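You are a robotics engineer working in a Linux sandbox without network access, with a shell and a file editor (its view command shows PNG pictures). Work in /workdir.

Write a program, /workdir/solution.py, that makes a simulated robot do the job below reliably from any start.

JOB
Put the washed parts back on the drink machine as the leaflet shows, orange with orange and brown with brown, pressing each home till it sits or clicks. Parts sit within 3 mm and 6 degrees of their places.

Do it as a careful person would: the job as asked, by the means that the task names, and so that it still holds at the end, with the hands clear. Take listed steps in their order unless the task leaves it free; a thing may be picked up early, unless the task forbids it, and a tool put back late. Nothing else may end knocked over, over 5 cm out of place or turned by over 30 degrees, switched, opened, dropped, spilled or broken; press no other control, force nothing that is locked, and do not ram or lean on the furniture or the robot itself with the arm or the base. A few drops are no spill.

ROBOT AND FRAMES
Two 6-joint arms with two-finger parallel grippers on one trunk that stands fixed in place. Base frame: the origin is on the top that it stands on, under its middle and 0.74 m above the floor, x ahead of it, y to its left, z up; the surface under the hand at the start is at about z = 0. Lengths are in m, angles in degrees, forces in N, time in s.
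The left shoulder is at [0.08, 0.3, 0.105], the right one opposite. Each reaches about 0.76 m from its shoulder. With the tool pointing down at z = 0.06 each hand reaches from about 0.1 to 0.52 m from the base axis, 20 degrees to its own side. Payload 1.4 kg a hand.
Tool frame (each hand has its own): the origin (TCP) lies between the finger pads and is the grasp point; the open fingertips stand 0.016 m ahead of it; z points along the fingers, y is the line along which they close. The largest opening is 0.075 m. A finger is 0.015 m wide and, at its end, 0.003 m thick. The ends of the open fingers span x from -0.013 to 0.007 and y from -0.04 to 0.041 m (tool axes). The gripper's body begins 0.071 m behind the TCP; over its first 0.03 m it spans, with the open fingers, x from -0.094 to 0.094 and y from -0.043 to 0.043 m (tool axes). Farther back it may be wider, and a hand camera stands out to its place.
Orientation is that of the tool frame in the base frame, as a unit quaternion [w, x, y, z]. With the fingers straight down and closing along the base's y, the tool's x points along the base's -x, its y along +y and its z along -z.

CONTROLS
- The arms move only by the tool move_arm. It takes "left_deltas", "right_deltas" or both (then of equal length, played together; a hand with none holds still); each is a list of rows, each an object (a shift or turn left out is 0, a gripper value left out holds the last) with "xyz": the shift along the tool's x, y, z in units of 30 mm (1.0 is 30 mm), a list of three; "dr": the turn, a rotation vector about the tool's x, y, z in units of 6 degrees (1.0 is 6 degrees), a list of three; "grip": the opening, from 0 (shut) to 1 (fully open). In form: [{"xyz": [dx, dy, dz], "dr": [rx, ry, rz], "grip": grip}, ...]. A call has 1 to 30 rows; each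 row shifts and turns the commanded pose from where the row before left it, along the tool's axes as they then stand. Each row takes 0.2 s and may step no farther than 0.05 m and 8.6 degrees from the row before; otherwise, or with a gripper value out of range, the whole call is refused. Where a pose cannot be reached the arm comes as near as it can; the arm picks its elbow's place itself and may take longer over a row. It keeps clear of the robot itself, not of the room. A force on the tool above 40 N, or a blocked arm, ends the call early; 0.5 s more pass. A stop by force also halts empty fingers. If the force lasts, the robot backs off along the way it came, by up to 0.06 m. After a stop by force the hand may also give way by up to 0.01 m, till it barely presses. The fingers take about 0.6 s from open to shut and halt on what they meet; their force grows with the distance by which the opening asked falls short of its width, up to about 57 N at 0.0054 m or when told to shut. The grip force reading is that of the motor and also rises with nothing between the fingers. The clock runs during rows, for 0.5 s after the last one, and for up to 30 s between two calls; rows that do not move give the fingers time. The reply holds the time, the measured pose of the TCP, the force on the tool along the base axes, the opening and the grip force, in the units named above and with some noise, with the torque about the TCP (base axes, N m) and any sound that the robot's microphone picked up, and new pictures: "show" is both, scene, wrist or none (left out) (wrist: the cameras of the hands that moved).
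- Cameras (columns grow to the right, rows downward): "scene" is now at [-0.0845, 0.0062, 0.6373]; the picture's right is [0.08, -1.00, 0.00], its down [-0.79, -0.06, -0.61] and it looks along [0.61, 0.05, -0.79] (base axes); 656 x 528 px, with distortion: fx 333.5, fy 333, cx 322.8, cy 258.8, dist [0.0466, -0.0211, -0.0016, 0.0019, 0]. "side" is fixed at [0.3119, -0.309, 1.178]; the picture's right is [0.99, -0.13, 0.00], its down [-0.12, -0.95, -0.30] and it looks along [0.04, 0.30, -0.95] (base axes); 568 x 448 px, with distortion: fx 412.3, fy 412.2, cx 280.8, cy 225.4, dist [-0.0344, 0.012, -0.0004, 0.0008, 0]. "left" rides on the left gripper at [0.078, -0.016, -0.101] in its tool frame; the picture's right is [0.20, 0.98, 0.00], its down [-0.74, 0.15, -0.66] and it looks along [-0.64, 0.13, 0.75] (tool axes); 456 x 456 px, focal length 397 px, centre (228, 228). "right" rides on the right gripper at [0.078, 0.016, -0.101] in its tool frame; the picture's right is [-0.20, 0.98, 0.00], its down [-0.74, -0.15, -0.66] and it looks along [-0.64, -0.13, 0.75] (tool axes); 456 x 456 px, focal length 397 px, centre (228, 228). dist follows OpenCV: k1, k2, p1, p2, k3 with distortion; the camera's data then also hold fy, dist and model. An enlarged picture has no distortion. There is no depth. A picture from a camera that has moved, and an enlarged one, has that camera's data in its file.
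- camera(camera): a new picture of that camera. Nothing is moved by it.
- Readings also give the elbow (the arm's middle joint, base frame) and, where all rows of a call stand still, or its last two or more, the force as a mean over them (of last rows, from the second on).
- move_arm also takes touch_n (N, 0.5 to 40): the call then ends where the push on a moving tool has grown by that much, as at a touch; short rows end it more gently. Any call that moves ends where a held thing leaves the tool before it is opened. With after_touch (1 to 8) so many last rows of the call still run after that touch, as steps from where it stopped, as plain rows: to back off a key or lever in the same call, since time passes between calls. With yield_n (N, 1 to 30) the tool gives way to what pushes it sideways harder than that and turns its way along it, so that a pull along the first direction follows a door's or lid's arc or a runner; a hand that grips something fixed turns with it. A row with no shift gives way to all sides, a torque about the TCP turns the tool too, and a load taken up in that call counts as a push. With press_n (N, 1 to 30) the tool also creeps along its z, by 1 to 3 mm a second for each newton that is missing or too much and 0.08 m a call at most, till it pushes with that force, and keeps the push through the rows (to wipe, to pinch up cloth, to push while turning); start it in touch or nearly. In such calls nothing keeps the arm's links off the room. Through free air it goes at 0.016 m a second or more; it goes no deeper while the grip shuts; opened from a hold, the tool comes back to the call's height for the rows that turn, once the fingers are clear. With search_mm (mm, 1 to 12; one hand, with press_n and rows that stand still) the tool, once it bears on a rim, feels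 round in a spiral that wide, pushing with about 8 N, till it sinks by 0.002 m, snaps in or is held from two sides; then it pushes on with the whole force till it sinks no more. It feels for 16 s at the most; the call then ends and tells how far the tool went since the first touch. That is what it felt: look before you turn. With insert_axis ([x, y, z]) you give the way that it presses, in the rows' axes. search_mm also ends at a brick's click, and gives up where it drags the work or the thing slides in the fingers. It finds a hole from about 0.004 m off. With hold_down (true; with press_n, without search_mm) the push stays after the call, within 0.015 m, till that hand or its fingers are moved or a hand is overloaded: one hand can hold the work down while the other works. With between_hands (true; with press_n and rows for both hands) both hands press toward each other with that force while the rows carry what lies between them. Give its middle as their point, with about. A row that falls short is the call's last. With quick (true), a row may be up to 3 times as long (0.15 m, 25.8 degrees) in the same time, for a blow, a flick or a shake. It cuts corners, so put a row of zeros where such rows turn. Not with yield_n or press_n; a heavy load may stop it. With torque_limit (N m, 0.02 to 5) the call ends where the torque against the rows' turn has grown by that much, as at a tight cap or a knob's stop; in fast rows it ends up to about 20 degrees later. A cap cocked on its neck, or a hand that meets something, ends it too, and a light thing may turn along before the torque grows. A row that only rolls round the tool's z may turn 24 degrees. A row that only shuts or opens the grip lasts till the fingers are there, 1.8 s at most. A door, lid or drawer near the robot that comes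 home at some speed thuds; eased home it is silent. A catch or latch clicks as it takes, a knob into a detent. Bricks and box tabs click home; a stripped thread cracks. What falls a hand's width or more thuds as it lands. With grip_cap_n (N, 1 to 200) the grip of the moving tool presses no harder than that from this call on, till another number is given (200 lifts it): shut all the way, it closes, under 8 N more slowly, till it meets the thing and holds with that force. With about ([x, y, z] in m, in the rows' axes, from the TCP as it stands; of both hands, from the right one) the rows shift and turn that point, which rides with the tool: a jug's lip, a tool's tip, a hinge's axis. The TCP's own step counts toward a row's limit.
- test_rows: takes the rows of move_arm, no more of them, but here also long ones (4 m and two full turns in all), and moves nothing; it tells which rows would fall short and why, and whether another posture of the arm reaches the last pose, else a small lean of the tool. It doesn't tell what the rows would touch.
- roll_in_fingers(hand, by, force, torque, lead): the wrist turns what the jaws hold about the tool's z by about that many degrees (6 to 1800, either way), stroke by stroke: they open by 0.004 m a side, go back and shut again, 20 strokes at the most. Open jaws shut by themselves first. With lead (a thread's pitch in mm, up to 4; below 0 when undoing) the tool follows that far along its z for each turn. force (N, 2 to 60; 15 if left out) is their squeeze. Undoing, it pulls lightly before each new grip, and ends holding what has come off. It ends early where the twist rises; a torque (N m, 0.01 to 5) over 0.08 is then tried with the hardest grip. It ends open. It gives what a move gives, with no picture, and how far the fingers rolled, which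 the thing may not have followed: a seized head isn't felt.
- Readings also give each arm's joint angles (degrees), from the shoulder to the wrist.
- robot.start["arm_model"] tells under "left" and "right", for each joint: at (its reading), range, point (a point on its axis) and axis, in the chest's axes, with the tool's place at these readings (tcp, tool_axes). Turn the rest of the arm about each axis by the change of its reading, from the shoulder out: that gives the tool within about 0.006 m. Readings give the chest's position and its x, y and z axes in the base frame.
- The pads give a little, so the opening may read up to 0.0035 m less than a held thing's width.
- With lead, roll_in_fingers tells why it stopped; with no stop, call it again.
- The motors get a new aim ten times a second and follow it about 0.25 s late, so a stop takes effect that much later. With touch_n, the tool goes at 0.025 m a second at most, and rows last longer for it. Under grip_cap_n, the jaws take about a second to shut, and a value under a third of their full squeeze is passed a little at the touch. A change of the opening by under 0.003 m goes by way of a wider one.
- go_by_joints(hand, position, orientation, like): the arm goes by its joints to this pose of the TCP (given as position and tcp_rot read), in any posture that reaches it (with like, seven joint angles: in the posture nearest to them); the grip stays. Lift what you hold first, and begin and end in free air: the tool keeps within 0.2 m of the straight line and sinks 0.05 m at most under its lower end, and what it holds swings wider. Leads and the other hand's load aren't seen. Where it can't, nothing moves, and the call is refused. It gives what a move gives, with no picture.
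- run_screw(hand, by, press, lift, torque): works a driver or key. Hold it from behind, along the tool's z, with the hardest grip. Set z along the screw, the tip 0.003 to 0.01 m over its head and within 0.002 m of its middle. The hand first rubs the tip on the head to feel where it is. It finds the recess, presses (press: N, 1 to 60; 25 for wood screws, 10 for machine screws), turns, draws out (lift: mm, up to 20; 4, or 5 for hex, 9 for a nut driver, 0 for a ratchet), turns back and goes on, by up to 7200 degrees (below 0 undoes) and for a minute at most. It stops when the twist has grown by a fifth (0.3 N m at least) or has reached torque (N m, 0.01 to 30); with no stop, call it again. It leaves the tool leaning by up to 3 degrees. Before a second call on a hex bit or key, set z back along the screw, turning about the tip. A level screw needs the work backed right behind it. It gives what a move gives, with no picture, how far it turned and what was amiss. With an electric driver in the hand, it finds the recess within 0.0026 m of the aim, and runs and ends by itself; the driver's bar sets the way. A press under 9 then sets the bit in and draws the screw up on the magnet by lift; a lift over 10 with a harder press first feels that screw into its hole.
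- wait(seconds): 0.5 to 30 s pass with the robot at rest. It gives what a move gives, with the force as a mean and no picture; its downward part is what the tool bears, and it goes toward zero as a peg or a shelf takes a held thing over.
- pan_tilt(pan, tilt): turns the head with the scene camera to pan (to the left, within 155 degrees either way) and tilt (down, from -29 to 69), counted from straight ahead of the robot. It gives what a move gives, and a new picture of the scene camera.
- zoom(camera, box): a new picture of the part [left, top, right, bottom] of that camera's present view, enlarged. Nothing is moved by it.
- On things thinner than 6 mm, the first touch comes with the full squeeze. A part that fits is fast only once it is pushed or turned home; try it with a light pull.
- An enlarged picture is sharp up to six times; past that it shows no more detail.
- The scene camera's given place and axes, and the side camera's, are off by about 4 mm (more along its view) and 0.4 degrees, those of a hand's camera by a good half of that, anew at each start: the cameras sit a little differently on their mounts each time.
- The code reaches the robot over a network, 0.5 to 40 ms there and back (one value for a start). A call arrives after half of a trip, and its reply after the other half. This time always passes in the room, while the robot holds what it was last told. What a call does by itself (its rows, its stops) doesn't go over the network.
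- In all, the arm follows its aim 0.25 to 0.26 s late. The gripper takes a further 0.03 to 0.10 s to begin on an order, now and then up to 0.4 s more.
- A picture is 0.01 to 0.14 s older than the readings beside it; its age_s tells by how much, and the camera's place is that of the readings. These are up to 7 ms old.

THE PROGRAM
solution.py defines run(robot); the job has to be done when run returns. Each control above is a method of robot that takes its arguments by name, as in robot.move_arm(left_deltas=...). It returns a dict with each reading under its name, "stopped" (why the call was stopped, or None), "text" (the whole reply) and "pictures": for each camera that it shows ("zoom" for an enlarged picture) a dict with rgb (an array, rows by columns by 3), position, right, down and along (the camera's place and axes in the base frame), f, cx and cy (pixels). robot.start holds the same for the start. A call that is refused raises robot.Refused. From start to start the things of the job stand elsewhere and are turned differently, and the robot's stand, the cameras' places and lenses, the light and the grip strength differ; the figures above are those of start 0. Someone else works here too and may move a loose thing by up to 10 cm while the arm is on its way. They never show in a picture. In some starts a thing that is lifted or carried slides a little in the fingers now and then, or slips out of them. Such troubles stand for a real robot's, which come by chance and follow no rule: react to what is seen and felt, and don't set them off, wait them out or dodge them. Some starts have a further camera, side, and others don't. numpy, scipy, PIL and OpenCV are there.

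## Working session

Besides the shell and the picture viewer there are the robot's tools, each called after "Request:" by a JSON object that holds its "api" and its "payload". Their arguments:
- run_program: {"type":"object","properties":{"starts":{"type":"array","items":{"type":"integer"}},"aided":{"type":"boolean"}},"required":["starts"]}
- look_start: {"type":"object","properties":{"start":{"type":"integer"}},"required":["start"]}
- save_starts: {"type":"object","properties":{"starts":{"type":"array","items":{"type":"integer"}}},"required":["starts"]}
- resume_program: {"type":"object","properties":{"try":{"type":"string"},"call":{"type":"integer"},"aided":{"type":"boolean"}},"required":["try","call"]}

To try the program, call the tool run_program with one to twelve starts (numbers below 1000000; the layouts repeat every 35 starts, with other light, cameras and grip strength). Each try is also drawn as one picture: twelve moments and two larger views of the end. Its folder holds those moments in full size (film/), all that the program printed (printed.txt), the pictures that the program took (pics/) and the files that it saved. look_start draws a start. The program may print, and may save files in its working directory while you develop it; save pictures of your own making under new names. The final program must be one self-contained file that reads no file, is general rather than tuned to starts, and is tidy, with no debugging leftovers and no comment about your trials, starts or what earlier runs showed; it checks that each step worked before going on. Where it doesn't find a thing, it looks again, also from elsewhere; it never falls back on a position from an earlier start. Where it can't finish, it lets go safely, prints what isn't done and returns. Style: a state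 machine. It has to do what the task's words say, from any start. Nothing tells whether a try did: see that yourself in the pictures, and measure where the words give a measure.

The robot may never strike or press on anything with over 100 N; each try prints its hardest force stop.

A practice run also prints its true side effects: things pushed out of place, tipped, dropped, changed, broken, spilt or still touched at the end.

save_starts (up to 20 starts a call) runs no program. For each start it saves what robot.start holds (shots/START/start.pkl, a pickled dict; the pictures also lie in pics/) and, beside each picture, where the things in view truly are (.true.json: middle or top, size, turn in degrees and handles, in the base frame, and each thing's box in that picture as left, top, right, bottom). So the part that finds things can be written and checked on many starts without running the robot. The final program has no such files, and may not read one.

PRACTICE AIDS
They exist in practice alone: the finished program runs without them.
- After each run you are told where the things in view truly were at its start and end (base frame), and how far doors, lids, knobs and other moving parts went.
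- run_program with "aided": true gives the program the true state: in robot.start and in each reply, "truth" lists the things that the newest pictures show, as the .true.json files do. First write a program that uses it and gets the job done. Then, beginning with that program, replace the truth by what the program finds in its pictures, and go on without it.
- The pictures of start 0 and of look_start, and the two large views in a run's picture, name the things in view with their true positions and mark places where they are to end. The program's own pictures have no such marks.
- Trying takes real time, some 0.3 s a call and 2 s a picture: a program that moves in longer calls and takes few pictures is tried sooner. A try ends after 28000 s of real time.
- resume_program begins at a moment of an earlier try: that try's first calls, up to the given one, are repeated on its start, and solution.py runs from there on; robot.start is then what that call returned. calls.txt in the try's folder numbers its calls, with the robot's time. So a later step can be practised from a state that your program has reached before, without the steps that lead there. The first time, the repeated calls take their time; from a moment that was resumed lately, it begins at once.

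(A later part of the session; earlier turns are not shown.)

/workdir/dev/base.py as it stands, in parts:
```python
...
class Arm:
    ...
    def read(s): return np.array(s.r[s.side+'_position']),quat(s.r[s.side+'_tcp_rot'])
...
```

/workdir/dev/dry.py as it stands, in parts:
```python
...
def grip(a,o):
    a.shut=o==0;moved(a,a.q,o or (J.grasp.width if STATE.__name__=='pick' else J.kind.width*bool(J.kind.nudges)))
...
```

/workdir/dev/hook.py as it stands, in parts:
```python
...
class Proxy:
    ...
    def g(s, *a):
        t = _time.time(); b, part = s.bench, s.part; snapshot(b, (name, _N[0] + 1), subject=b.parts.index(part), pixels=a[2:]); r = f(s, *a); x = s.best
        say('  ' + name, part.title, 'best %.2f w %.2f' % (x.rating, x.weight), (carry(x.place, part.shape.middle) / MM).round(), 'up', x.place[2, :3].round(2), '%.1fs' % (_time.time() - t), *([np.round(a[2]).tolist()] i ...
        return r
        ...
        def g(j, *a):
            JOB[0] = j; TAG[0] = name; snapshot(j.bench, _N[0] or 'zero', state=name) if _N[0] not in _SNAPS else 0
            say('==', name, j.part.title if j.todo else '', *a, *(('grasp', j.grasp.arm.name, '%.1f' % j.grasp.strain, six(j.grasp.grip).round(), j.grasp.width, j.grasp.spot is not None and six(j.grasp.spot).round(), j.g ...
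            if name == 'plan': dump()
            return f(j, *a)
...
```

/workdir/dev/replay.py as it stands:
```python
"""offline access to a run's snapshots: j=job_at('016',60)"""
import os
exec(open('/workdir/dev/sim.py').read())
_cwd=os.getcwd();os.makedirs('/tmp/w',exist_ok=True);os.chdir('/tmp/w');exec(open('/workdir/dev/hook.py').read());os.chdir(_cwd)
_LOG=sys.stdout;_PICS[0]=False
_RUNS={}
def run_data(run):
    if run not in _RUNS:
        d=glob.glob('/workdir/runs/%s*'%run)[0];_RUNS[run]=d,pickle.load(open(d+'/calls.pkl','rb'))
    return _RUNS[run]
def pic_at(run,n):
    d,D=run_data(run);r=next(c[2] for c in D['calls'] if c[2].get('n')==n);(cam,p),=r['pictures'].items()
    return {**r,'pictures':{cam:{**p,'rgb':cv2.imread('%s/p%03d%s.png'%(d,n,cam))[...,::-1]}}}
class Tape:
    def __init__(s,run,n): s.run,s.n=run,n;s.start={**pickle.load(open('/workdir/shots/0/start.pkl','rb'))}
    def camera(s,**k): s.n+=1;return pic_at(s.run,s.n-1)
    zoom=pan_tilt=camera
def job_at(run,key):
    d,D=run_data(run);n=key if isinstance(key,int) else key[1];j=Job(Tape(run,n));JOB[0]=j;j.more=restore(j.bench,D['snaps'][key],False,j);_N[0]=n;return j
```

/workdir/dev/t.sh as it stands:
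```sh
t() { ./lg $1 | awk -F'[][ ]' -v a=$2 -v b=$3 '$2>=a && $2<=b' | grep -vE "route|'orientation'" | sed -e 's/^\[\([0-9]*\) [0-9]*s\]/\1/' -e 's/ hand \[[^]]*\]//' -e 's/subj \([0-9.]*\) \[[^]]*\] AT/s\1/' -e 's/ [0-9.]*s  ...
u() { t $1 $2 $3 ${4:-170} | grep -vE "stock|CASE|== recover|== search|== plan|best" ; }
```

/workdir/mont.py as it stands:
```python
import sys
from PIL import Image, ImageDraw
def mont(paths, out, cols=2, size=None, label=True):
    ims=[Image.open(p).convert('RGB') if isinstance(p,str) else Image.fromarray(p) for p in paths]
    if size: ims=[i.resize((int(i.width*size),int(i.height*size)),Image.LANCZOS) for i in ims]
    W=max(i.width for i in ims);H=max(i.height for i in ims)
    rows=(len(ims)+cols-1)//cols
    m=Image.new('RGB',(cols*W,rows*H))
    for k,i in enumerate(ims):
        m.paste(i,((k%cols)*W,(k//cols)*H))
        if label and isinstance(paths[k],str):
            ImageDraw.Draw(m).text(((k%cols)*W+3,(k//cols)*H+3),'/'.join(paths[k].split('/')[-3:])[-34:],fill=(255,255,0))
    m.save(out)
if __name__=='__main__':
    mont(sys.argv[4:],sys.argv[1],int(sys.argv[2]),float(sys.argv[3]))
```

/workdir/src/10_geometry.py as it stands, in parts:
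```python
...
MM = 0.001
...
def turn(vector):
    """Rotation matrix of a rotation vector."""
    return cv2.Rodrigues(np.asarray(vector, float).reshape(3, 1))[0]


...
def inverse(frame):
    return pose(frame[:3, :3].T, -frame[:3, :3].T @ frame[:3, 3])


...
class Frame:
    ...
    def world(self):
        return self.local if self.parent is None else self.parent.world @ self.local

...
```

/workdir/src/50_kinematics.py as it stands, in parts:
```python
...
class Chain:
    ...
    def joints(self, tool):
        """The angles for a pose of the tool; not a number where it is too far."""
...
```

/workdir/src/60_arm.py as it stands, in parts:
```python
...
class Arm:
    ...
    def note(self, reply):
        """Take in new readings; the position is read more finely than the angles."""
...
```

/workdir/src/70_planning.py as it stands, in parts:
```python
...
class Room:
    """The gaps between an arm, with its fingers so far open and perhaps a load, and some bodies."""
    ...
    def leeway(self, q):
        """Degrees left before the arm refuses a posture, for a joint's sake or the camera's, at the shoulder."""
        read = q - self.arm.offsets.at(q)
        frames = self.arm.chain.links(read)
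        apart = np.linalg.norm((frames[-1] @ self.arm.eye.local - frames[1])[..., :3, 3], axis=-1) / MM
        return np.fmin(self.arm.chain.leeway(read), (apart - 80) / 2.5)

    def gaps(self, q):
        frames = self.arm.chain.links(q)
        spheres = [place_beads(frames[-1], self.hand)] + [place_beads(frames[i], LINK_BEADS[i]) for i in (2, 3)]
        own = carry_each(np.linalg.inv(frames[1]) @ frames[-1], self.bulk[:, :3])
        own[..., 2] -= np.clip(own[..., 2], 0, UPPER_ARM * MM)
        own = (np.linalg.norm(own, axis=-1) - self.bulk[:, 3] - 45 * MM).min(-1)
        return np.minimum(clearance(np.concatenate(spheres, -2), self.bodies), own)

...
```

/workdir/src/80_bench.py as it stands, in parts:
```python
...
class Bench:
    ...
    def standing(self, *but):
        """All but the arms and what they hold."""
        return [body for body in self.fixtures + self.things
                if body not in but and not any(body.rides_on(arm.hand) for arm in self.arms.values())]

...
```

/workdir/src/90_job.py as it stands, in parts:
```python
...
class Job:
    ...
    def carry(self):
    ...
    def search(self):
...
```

```bash
cd /workdir; for s in 35 41 43 45 48 49 51 54; do python3 dev/stat.py 027_start$s; done; grep -a "TROUBLE" runs/027_start*/log.txt | sed 's/runs.027_start//; s/.log.txt//' | cut -c1-170; tail -qn1 runs/027_start*/log.txt
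```

```text
027_start35 1306s pan@0 P^caeaeaeprS | gril@87 PD=r | pan@139 S^ | gril@155  | Lnoz@158 =*r | Rnoz@189 =*r | Lfun@220 =r | Rfun@252 =r | Ltra@285 =r | Rtra@323 =<pop>*r | Lcan@354 =*r | Rcan@383 =*r | Laug@414 =rS | Raug@466 =rS[x]S | Lchu@553 Pcaeaep*r | Rchu@598 Pcaeaeaep*r | Llid@649 =*r | Rlid@681 =*r | pane@713 =r
027_start41 1292s pan@0 =rS | gril@64 P[x]?[x]?[x]?[x]?[x]?[x]?[x]B | Lnoz@149 =*r | Rnoz@179 =*r | Lfun@208 =r | Rfun@240 =r | Ltra@272 =r | Rtra@304 =r | Lcan@343 =*r | Rcan@373 =*r | Laug@404 =rS | Raug@462 =rS | Lchu@519 Pcaeaep*r | Rchu@567 PDPcaeaeaep*r | Llid@642 =*r | Rlid@674 =*r | pane@710 =r
027_start43 1326s pan@0 =rS | gril@67 PD=r | pan@114 S^ | gril@131  | Lnoz@134 =*r | Rnoz@163 =*r | Lfun@192 =r | Rfun@224 =r | Ltra@258 =r | Rtra@289 P^caepr | Lcan@320 =*r | Rcan@350 =*r | Laug@380 P^caeprS | Raug@440 Pc<pop>aeprS | Rcan@499 [x]Pp[x]pr | Lchu@553 Pcaeaeaeae[x]aeaeaep*r | Rchu@641 PDPcaeaeaep*r | Llid@707 =*r | Rlid@739 =*r | pane@771 =r
027_start45 1331s pan@0 =rS | gril@77 P^D=r | pan@125 S^ | gril@139  | Lnoz@142 =*r | Rnoz@172 =*r | Lfun@206 =r | Rfun@237 =r | Ltra@269 =r | Rtra@302 P^caepr | Lcan@333 =*r | Rcan@363 =*r | Laug@404 =rS | Raug@455 =rS | Lchu@504 Pcaeaeaeaep*r | Rchu@566 PDPcaeaep*r | Llid@622 P[x]?P^^^caep*r | Rlid@668 PD=*r | pane@724 Pcaeaepr
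027_start48 1965s pan@0 =[x]aeaeaeae[x]aeaeaeae[x]aeaeaeae[x]aeaeaeae[..x]aeaeaeae[x]B | Lnoz@503 =*r | Rnoz@539 Pcaeaep*r | Lfun@583 P[x]?P^caepr | Rfun@636 =r | Ltra@668 =r | Rtra@700 P[x]?=<pop>r[x]Pcae*pr | Lcan@790 Pcae*pr | Rcan@821 =*r | Laug@851 P[DROP]?=rS | Raug@926 =rS | Lchu@980 PDPcaeaeaeaep*r | Rchu@1057 Pcaeaep*r | Llid@1103 P^^D=*r | Rlid@1153 =*r | pane@1192 PDPcaeaeaepr
027_start49 1400s pan@0 =rS | gril@75 PDPcaeaeaepr | pan@154 S | gril@169  | Lnoz@172 =*r | Rnoz@202 =*r | Lfun@232 =r | Rfun@263 =r | Ltra@295 =[x]pr | Rtra@351 =^r | Lcan@384 =*r | Rcan@429 =*r | Laug@460 =rS^ | Raug@516 =rS | Lchu@577 Pcaeaeaep*r | Rchu@624 PDPcaeaeaep*r | Llid@693 =*r | Rlid@725 PDPcaeaep*r | pane@786 =r
027_start51 1749s pan@0 =rS | gril@67 P^^DPc^aeaea^ep[x]p[x]p^[x]a^eae[x]cD[DROP]?P^D=r | pan@293 S^ | gril@309  | Lnoz@312 =*r | Rnoz@341 =*r | Lfun@369 =r | Rfun@401 =r | Ltra@432 =r | Rtra@463 =r | Lcan@497 =*r | Rcan@527 Pca^ep*r | Laug@564 =rS | Raug@628 =rS | Lchu@690 Pcaeaeaep*r | Rchu@739 PDPcaeaep*r | Llid@805 =*r | Rlid@843 PD=*r | pane@904 =r
027_start54 1357s pan@0 =rS | gril@72 PD^=[x]pr | pan@143 S^ | gril@158  | Lnoz@161 =*r | Rnoz@191 =*r | Lfun@220 Pcaeaepr | Rfun@266 =r | Ltra@298 =r | Rtra@331 =r | Lcan@365 =*r | Rcan@396 =*r | Laug@427 =rS | Raug@482 P^caep[x]^prS | Lchu@544 Pcaeaep*r | Rchu@591 PD^Pcaeaep*r | Llid@649 =*r | Rlid@681 PD=*r | pane@738 =r
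35:[530 1439s] TROUBLE Trouble('it does not sit in its place') ['check']
41:[68 170s] TROUBLE Trouble('the fingers did not close on it') ['pick']
41:[82 223s] TROUBLE Trouble('no grip reaches it') ['plan']
41:[94 239s] TROUBLE Trouble('no grip reaches it') ['plan']
41:[106 252s] TROUBLE Trouble('no grip reaches it') ['plan']
41:[121 377s] TROUBLE Trouble('no grip reaches it') ['plan']
41:[133 399s] TROUBLE Trouble('no grip reaches it') ['plan']
41:[148 501s] TROUBLE Trouble('no grip reaches it') ['plan']
43:[509 1391s] TROUBLE Trouble('it does not sit in its place') ['check']
43:[533 1468s] TROUBLE Trouble('it does not go all the way in') ['press']
43:[602 1695s] TROUBLE Trouble('it does not go in') ['enter']
45:[624 1764s] TROUBLE Trouble('it is not where it was') ['pick']
48:[55 119s] TROUBLE Trouble('it has caught on something') ['press', 'push']
48:[141 265s] TROUBLE Trouble('it does not go in') ['enter']
48:[238 465s] TROUBLE Trouble('it does not go in') ['enter']
48:[282 534s] TROUBLE Trouble('it does not go in') ['enter']
48:[349 646s] TROUBLE Trouble('it does not go in') ['enter']
48:[420 792s] TROUBLE Trouble('it does not go in') ['enter']
48:[495 960s] TROUBLE Trouble('it does not go in') ['enter']
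48:[585 1174s] TROUBLE Trouble('something beside it has been moved') ['pick']
48:[702 1495s] TROUBLE Trouble('it is not where it was') ['pick']
48:[755 1628s] TROUBLE Trouble('it does not sit in its place') ['check']
48:[857 1906s] TROUBLE Trouble('stopped in row 6 (left hand): the held thing left the tool; the commanded pose is now the measured one') ['lift', 'glide', 'travel', 'send
49:[336 903s] TROUBLE Trouble('it does not go all the way in') ['press']
51:[153 434s] TROUBLE Trouble('it does not go all the way in') ['press']
51:[168 482s] TROUBLE Trouble('it does not go all the way in') ['press']
51:[183 521s] TROUBLE Trouble('it does not go all the way in') ['press']
51:[215 608s] TROUBLE Trouble('it does not go in') ['enter']
51:[221 642s] TROUBLE Trouble('stopped in row 14 (right hand): the held thing left the tool; the commanded pose is now the measured one') ['set_down', 'go', 'travel', 'se
54:[131 354s] TROUBLE Trouble('it does not go all the way in') ['press']
54:[506 1383s] TROUBLE Trouble('it has caught on something') ['press', 'push']
[763 2148s] END
[754 2242s] END
[807 2267s] END
[778 2216s] END
[1272 2862s] END
[826 2289s] END
[949 2734s] END
[787 2203s] END
```

```bash
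cd /workdir; . dev/t.sh; u 027_start41 60 112 230 | grep -v stock | head -50; echo; u 027_start48 28 142 200 | head -60
```

```text
61 == check pan
64 l+ 0.73 s0.78 [-1.3 -0.5 0.6 0 0 0.2] T [0 0 0] -90,0 ERR [-1.4 -0.5 0.3] 
64 == pick grille grasp right 10.0 [-25 0 24 0 165 0] 2.8 [101 119 0 0 0 93] False
66 r 0.54 subj 0.46 [1.3 2.3 0 0 0 -0.1] T [281 -320 -10] -94,0 ERR [1.8 1.3 -0.7] 
68 TROUBLE (the fingers did not close on it) [pick]
82 search grille True [-314.1 300.7 34.2 174.1 3.8 30.2] NOW [268 43 32] TRUE off [283 -317 -10] -94,0 ERR [-291.8 315.8 13.3]
82 TROUBLE (no grip reaches it) [plan]
94 search grille True [-10.7 10.9 3.1 0 0 0 ] NOW [280 54 32] TRUE off [283 -317 -10] -94,0 ERR [-279.7 326.6 13.4]
94 TROUBLE (no grip reaches it) [plan]
106 search grille True [-0.5 0.5 0.1 0 0 0 ] NOW [280 55 32] TRUE off [283 -317 -10] -94,0 ERR [-279.5 327 13.4]
106 TROUBLE (no grip reaches it) [plan]

31 l+ 0.76 s0.55 [-126.9 3.9 3.6 1.6 0.1 -0.7] T [-127 6 3] -91,0 ERR [-0.1 -2.3 0.3] 
31 == align pan
38 l+ 0.75 s0.57 [-110.6 1.6 1.1 0.5 0 0 ] T [-111 4 0] -90,1 ERR [0.2 -2.5 0.8] 
43 l+ 0.75 s0.55 [-110.8 0.2 3.5 0.5 -0.2 -0.1] T [-110 2 1] -90,1 ERR [-1 -1.9 2.2] 
50 l+ 0.74 s0.57 [-109.6 -0.6 6.3 0 -0.1 0.1] T [-109 1 4] -90,2 ERR [-0.8 -1.6 2 ] 
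50 == enter pan
54 l+ 0.74 s0.52 [-104 -4.4 2.8 -2.6 0.4 0.4] T [-105 -2 3] -90,3 ERR [0.9 -2 -0.5] 
54 == press pan
55 TROUBLE (it has caught on something) [press, push]
59 l+ 0.73 s0.60 [-108.4 -4.3 2 -4 2.9 0.3] T [-105 -1 4] -90,5 ERR [-3.2 -2.7 -2.3] 
59 == align pan
67 l+ 0.74 s0.55 [-105.9 0.8 7.4 2.1 0.2 -0.1] T [-104 1 5] -90,1 ERR [-2.1 -0.6 2.1] 
74 l+ 0.74 s0.52 [-109.7 -2.3 7.2 -0.4 -0.2 0.4] T [-107 -2 4] -90,3 ERR [-2.9 -0.3 2.9] 
81 l+ 0.74 s0.54 [-110.4 1.9 3.6 1 0 0.1] T [-108 3 0] -90,2 ERR [-2.6 -1.3 3.3] 
81 == enter pan
85 l+ 0.76 s0.60 [-106.5 1 0.2 -1 1.2 0.3] T [-105 1 -2] -90,3 ERR [-1.6 0.2 1.9] 
85 == align pan
92 l+ 0.74 s0.61 [-108.3 -0.7 2.6 0.5 0.1 0.1] T [-106 0 0] -90,2 ERR [-2.5 -0.7 2.3] 
99 l+ 0.74 s0.55 [-110.5 -1.8 3.7 0.5 0 0 ] T [-109 -1 0] -90,2 ERR [-1.7 -0.9 3.4] 
104 l+ 0.73 s0.57 [-109 0.2 3.4 0.2 0.1 0.3] T [-107 1 -1] -90,3 ERR [-2.2 -0.8 4.1] 
104 == enter pan
108 l+ 0.74 s0.52 [-106.2 0.8 1.5 -1.3 1 0.3] T [-105 2 -1] -90,3 ERR [-1.3 -1 2.2] 
108 == align pan
115 l+ 0.74 s0.53 [-108.7 -3.3 2.7 -1.8 0 0.1] T [-107 -2 -1] -90,4 ERR [-1.9 -1.1 3.4] 
122 l+ 0.74 s0.58 [-111.4 -1.1 0.7 -0.3 0.1 -0.2] T [-110 -1 -2] -91,2 ERR [-1.6 -0.1 2.4] 
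129 l+ 0.74 s0.57 [-109.2 -3.4 4.1 -0.7 -0.2 0.1] T [-107 -3 1] -90,3 ERR [-2.4 -0.3 2.8] 
129 == enter pan
133 l+ 0.75 s0.57 [-106.1 -1.2 2.9 -0.7 0.9 0.3] T [-105 -1 1] -90,2 ERR [-1.2 -0.1 1.6] 
133 == align pan
137 l+ 0.75 s0.56 [-107.6 0.9 1.7 0.1 0.1 0 ] T [-106 1 0] -90,1 ERR [-1.8 -0.1 1.4] 
137 == enter pan
141 l+ 0.74 s0.55 [-106.5 0.8 1.8 0.1 0.2 0.1] T [-106 1 0] -90,1 ERR [-0.7 -0.2 1.5] 
141 TROUBLE (it does not go in) [enter]
```

```bash
cd /workdir; grep -a "^\[\(6[4-9]\|7[0-9]\|8[0-3]\) " runs/027_start41/log.txt | cut -c1-260; cd runs; python3 ../mont.py ../pics/m.png 2 0.55 027_start41/v066.jpg 027_start48/v054.jpg 027_start48/v104.jpg 027_start48/v108.jpg
```

```text
[64 157s]   look l+ 0.73 hand [-0.8  0.8  1.1  0.  -0.2  0. ] subj 0.78 [-1.3 -0.5  0.6 -0.   0.   0.2] AT [-1.3 -0.5  0.6 -0.   0.   0.2] 6.8s TRUE off [0. 0. 0.] yaw -90.0 tilt 0 ERR [-1.4 -0.5  0.3] 
[64 158s] == plan grille
[64 162s] == pick grille grasp right 10.0 [-25.   0.  24.   0. 165.   0.] 2.8 [101. 119.   0.   0.   0.  93.] False
[65 166s]    . r 25  t 118.4 F [-5.6, -0.2, -0.7] w 14.8/0
[66 168s]   look r 0.54 hand [-1.  -2.4  0.8  0.1 -0.3  0.1] subj 0.46 [ 1.3  2.3  0.   0.  -0.  -0.1] 1.8s TRUE off [ 281. -320.  -10.] yaw -94.0 tilt 0 ERR [ 1.8  1.3 -0.7] 
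[67 169s]    . r 7  t 120.8 F [5.9, 0.8, 7.5] w 14.8/0
[68 170s]    . r 2  t 122.0 F [5.6, 0.9, 6.5] w 0.0/40
[68 170s] TROUBLE Trouble('the fingers did not close on it') ['pick']
[69 171s] == recover grille
[70 172s]    . r 0 {'hand': 'right', 'position': [0.5365999545430095, -0.2736000748937742, 0.04890008768238413], 'orientation': [0.1569931519986881, 0.0414833155545139, 0.9867231049341728, -0.0031303266901415382], 'like': [3.2, 40.9, 0.0, 65.9, 55.2, 92.1, 7.7
[71 173s]    . r 6  t 125.8 F [-3.5, -0.8, -4.1] w 0.0/40
[71 173s] == search grille
[71 175s]   route 4 1.8s
[72 176s]    . l 0 {'hand': 'left', 'position': [0.19680015597315795, 0.05870005459375067, 0.045700008499408085], 'orientation': [0.36374586303484197, 0.289434721451143, 0.8853902511222198, -0.0007696500956227586], 'like': [76.5, -10.5, 0.0, 138.0, 26.6, 125.2
[73 178s]    . l 26  t 133.1 F [0.1, -0.7, -0.7] w 0.0/36
[74 181s]    . r 22  t 138.6 F [0.2, 2.4, -1.0] w 0.0/40
[77 184s]   stock [array([ 0.1, -0. , -0.2]), array([ 0. , -0.2, -0.1])] ['0.81', '0.75', '0.67'] machine:0.81/1140 mat:0.72/880 pan:0.58/324 grille:0.38/309 Lfunnel:0.93/92 Ltrap:0.67/116 Rtrap:0.71/108 Lcanister:0.74/410 Rcanister:0.65/343 Lauger:0.67/92 Rau
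[79 186s]   CASE 78 grille [([0.56, -0.277, 0.019], -94.0, 0)]
[80 194s]   nearby grille best 0.36 w 2.56 [ 560. -271.   18.] up [-0. -0.  1.] 7.9s
[82 223s]   among grille best 0.73 w 3.14 [275.  44.  20.] up [ 0.34  0.06 -0.94] 27.1s [[291.0, 301.0], [577.0, 386.0], [502.0, 312.0], [245.0, 223.0], [591.0, 321.0], [406.0, 224.0], [408.0, 220.0], [305.0, 295.0]]
[82 223s]   search grille True [-314.1  300.7   34.2  174.1    3.8   30.2] NOW [268.  43.  32.] TRUE off [ 283. -317.  -10.] yaw -94.0 tilt 0 ERR [-291.8  315.8   13.3]
[82 223s] == plan grille
[82 223s] TROUBLE Trouble('no grip reaches it') ['plan']
[83 228s] == recover grille
```

View /workdir/pics/m.png

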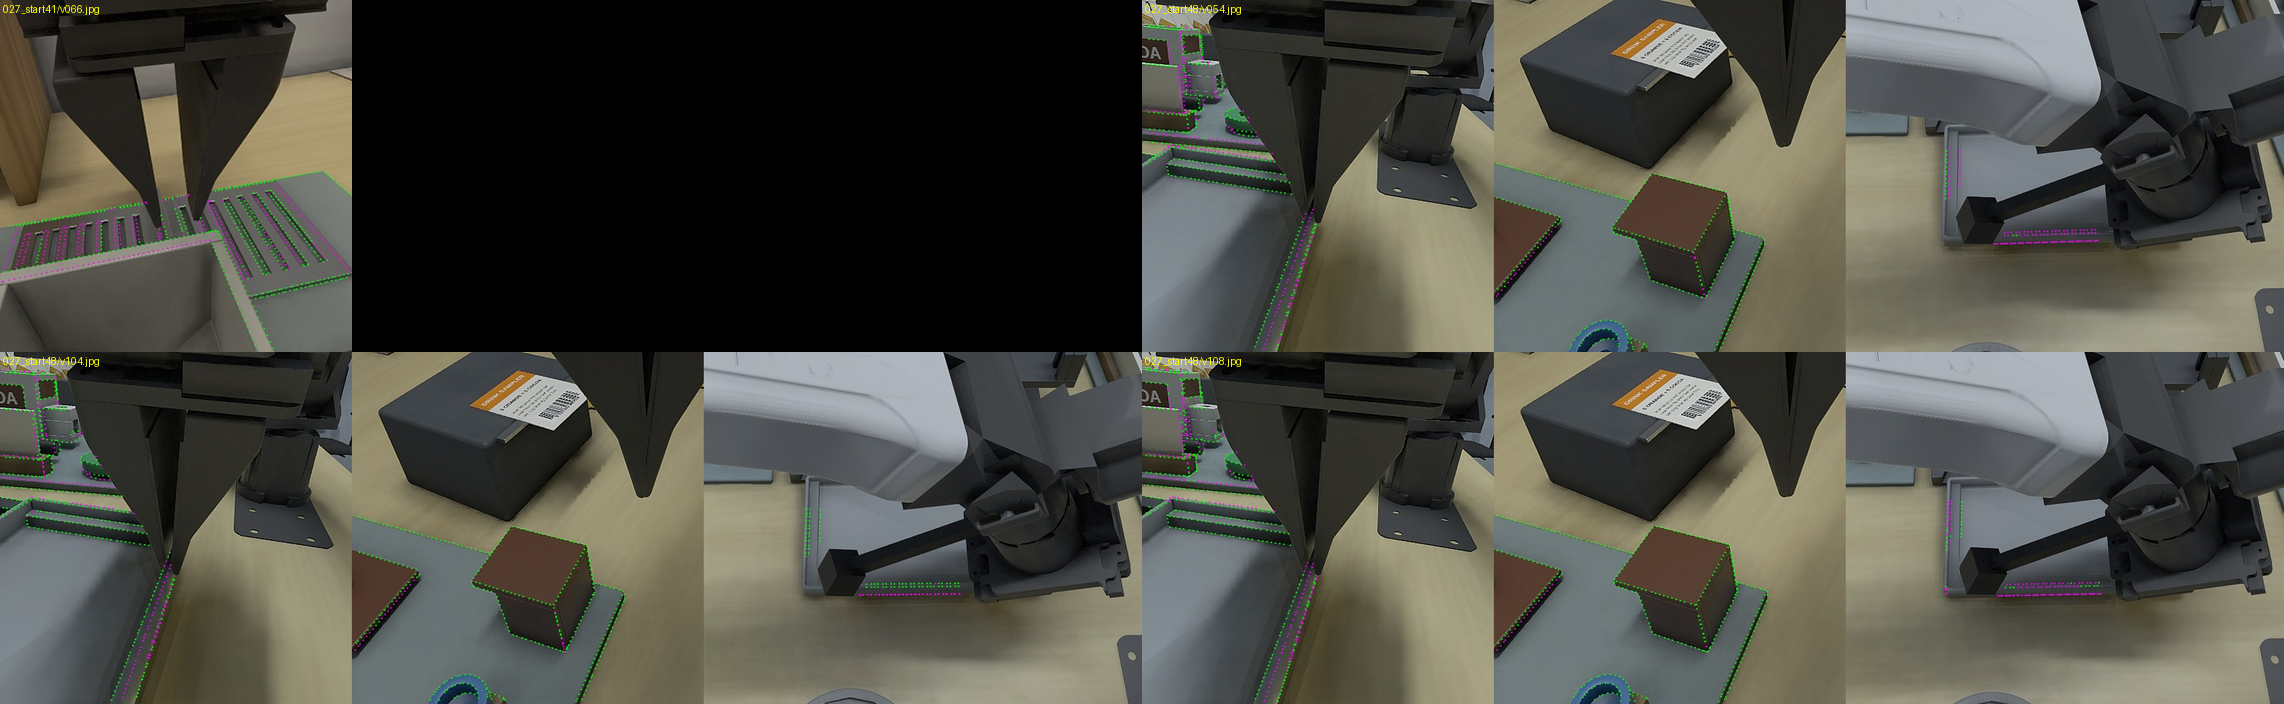

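```bash
cd /workdir; cat > /tmp/d.py <<'E'
exec(open('/workdir/dev/replay.py').read())
import re
for st in (35,41,43,45,49,51,54):
    run='027_start%d'%st;d,D=run_data(run);L=open(d+'/log.txt').read()
    m=re.search(r'\[(\d+) \S+ == pick grille grasp (.*)',L);n=int(m.group(1))
    k=min(k[1] for k in D['snaps'] if isinstance(k,tuple) and k[0]=='look' and k[1]>n)
    j=job_at(run,('look',k));b=j.bench;p=j.part;a=j.arm;g=j.grasp;grip=g.turn@g.grip
    r=next(c[2] for c in D['calls'] if c[2].get('n')==k+1);a.note(r)
    q=a.chain.joints(p.world@grip)
    print(st,m.group(2)[:50],'end off',(carry(inverse(p.world),a.hand.world[:3,3])-grip[:3,3])/MM,r[a.name+'_force'],{x.name:round(float(Room(a,[x],15).gaps(q))/MM,1) for x in b.standing(p) if Room(a,[x],15).gaps(q)<.015},'lee %.1f'%Room(a,[],15).leeway(q))
E
python3 /tmp/d.py; for s in 35 41 43 45 49 51 54; do . dev/t.sh; u 027_start$s 20 62 200 | grep -A2 -B1 "== enter pan" | grep -v "==" | head -2; done
```

```text
35 right 10.3 [-25.   0.  24.   0. 165.   0.] 2.8 [10 end off [-0.38  0.23  2.32] [3.0, 1.2, 0.5] {'table': 15.0, 'mat': 7.0, 'canister': 12.2} lee 27.9
41 right 10.0 [-25.   0.  24.   0. 165.   0.] 2.8 [10 end off [-1.47  0.6  13.29] [5.9, 0.8, 7.5] {'table': 15.0, 'mat': 7.0, 'canister': 11.3} lee 34.4
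43 right 10.2 [ -5.   0.  24.   0. 165.   0.] 2.8 [10 end off [0.77 1.24 4.9 ] [-5.1, 0.0, 0.9] {'table': 15.0, 'mat': 7.0, 'canister': 7.5} lee 40.1
45 right 10.2 [ -5.   0.  24.   0. 165.   0.] 2.8 [10 end off [0.45 0.23 3.54] [-4.9, -0.2, -0.3] {'table': 14.9, 'mat': 7.0, 'canister': 7.2} lee 36.7
49 right 10.3 [ -5.   0.  24.   0. 165.   0.] 2.8 [10 end off [ 1.78  0.41 11.18] [1.7, 0.9, 3.4] {'table': 15.0, 'mat': 7.0, 'canister': 8.4} lee 27.2
51 right 10.6 [-38.   0.  24.   0. 165.   0.] 2.8 [10 end off [-5.49  0.48 -2.81] [2.9, -0.2, 1.0] {'table': 14.8, 'mat': 6.8, 'canister': 5.9} lee 27.5
54 right 10.5 [ -5.   0.  24.   0. 165.   0.] 2.8 [10 end off [1.44 1.51 6.25] [0.1, 0.0, 1.5] {'table': 15.0, 'mat': 7.0, 'canister': 7.7} lee 27.4
37 l+ 0.67 s0.52 [-111.4 0.7 2.9 0.1 0.1 -0.1] T [-109 1 0] -91,1 ERR [-2.6 -0.4 2.6] 
41 l+ 0.66 s0.52 [-107.2 1.4 2.4 -0.6 1.2 0.4] T [-105 2 0] -90,2 ERR [-2.3 -0.5 2.1] 
37 l+ 0.64 s0.49 [-109.6 0 2.9 -0.2 0.4 0 ] T [-110 0 3] -90,0 ERR [0.3 0 -0.4] 
41 l+ 0.64 s0.50 [-100.9 -0.4 3.2 0.1 -0.2 0 ] T [-101 0 3] -90,1 ERR [-0.1 -0.4 -0.1] 
38 l+ 0.65 s0.50 [-110.4 -0.2 2.8 0.1 0.3 -0.3] T [-110 0 3] -91,1 ERR [-0.5 -0.2 -0.5] 
42 l+ 0.66 s0.52 [-104.4 -0.8 4.8 0.4 0.1 -0.4] T [-101 0 4] -90,1 ERR [-3.6 -0.9 0.5] 
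49 l+ 0.64 s0.58 [-109.6 -0.2 2.6 -0.3 -0.1 0.1] T [-108 0 2] -90,0 ERR [-1.8 -0.2 0.3] 
53 l+ 0.65 s0.58 [-101.4 0 3 -0.8 -0.5 -0.3] T [-101 0 3] -91,1 ERR [-0.7 0.1 -0.3] 
47 l+ 0.68 s0.51 [-110.2 0.4 2.8 -0.1 0.1 -0.2] T [-110 2 3] -90,0 ERR [-0.4 -1.6 -0.5] 
51 l+ 0.68 s0.53 [-100.9 -0.5 2.2 -0.3 0 0.1] T [-101 1 2] -90,1 ERR [-0.1 -1.5 -0.1] 
38 l+ 0.65 s0.48 [-110.6 0.8 3.3 -0.1 0 -0.4] T [-111 1 4] -90,0 ERR [0.2 -0.2 -1 ] 
42 l+ 0.65 s0.53 [-101.2 -1.1 3.2 -0.4 -0.3 0 ] T [-102 -1 4] -90,0 ERR [0.5 0 -1.1] 
44 l+ 0.68 s0.59 [-109.7 0.5 3.1 0.1 -0.2 0 ] T [-108 1 2] -91,1 ERR [-1.9 -0.5 0.8] 
48 l+ 0.67 s0.62 [-100.1 0.9 2.1 -1 -0.4 -0.6] T [-99 1 2] -91,1 ERR [-1.4 0.1 -0.2] 
```

```bash
cd /workdir && wc -l src/*
```

```text
   144 src/10_geometry.py
   181 src/20_solids.py
   154 src/30_shapes.py
   202 src/35_parts.py
   293 src/40_vision.py
   129 src/50_kinematics.py
   269 src/60_arm.py
   137 src/70_planning.py
   193 src/80_bench.py
   112 src/82_search.py
   144 src/85_grasps.py
   468 src/90_job.py
  2426 total
```

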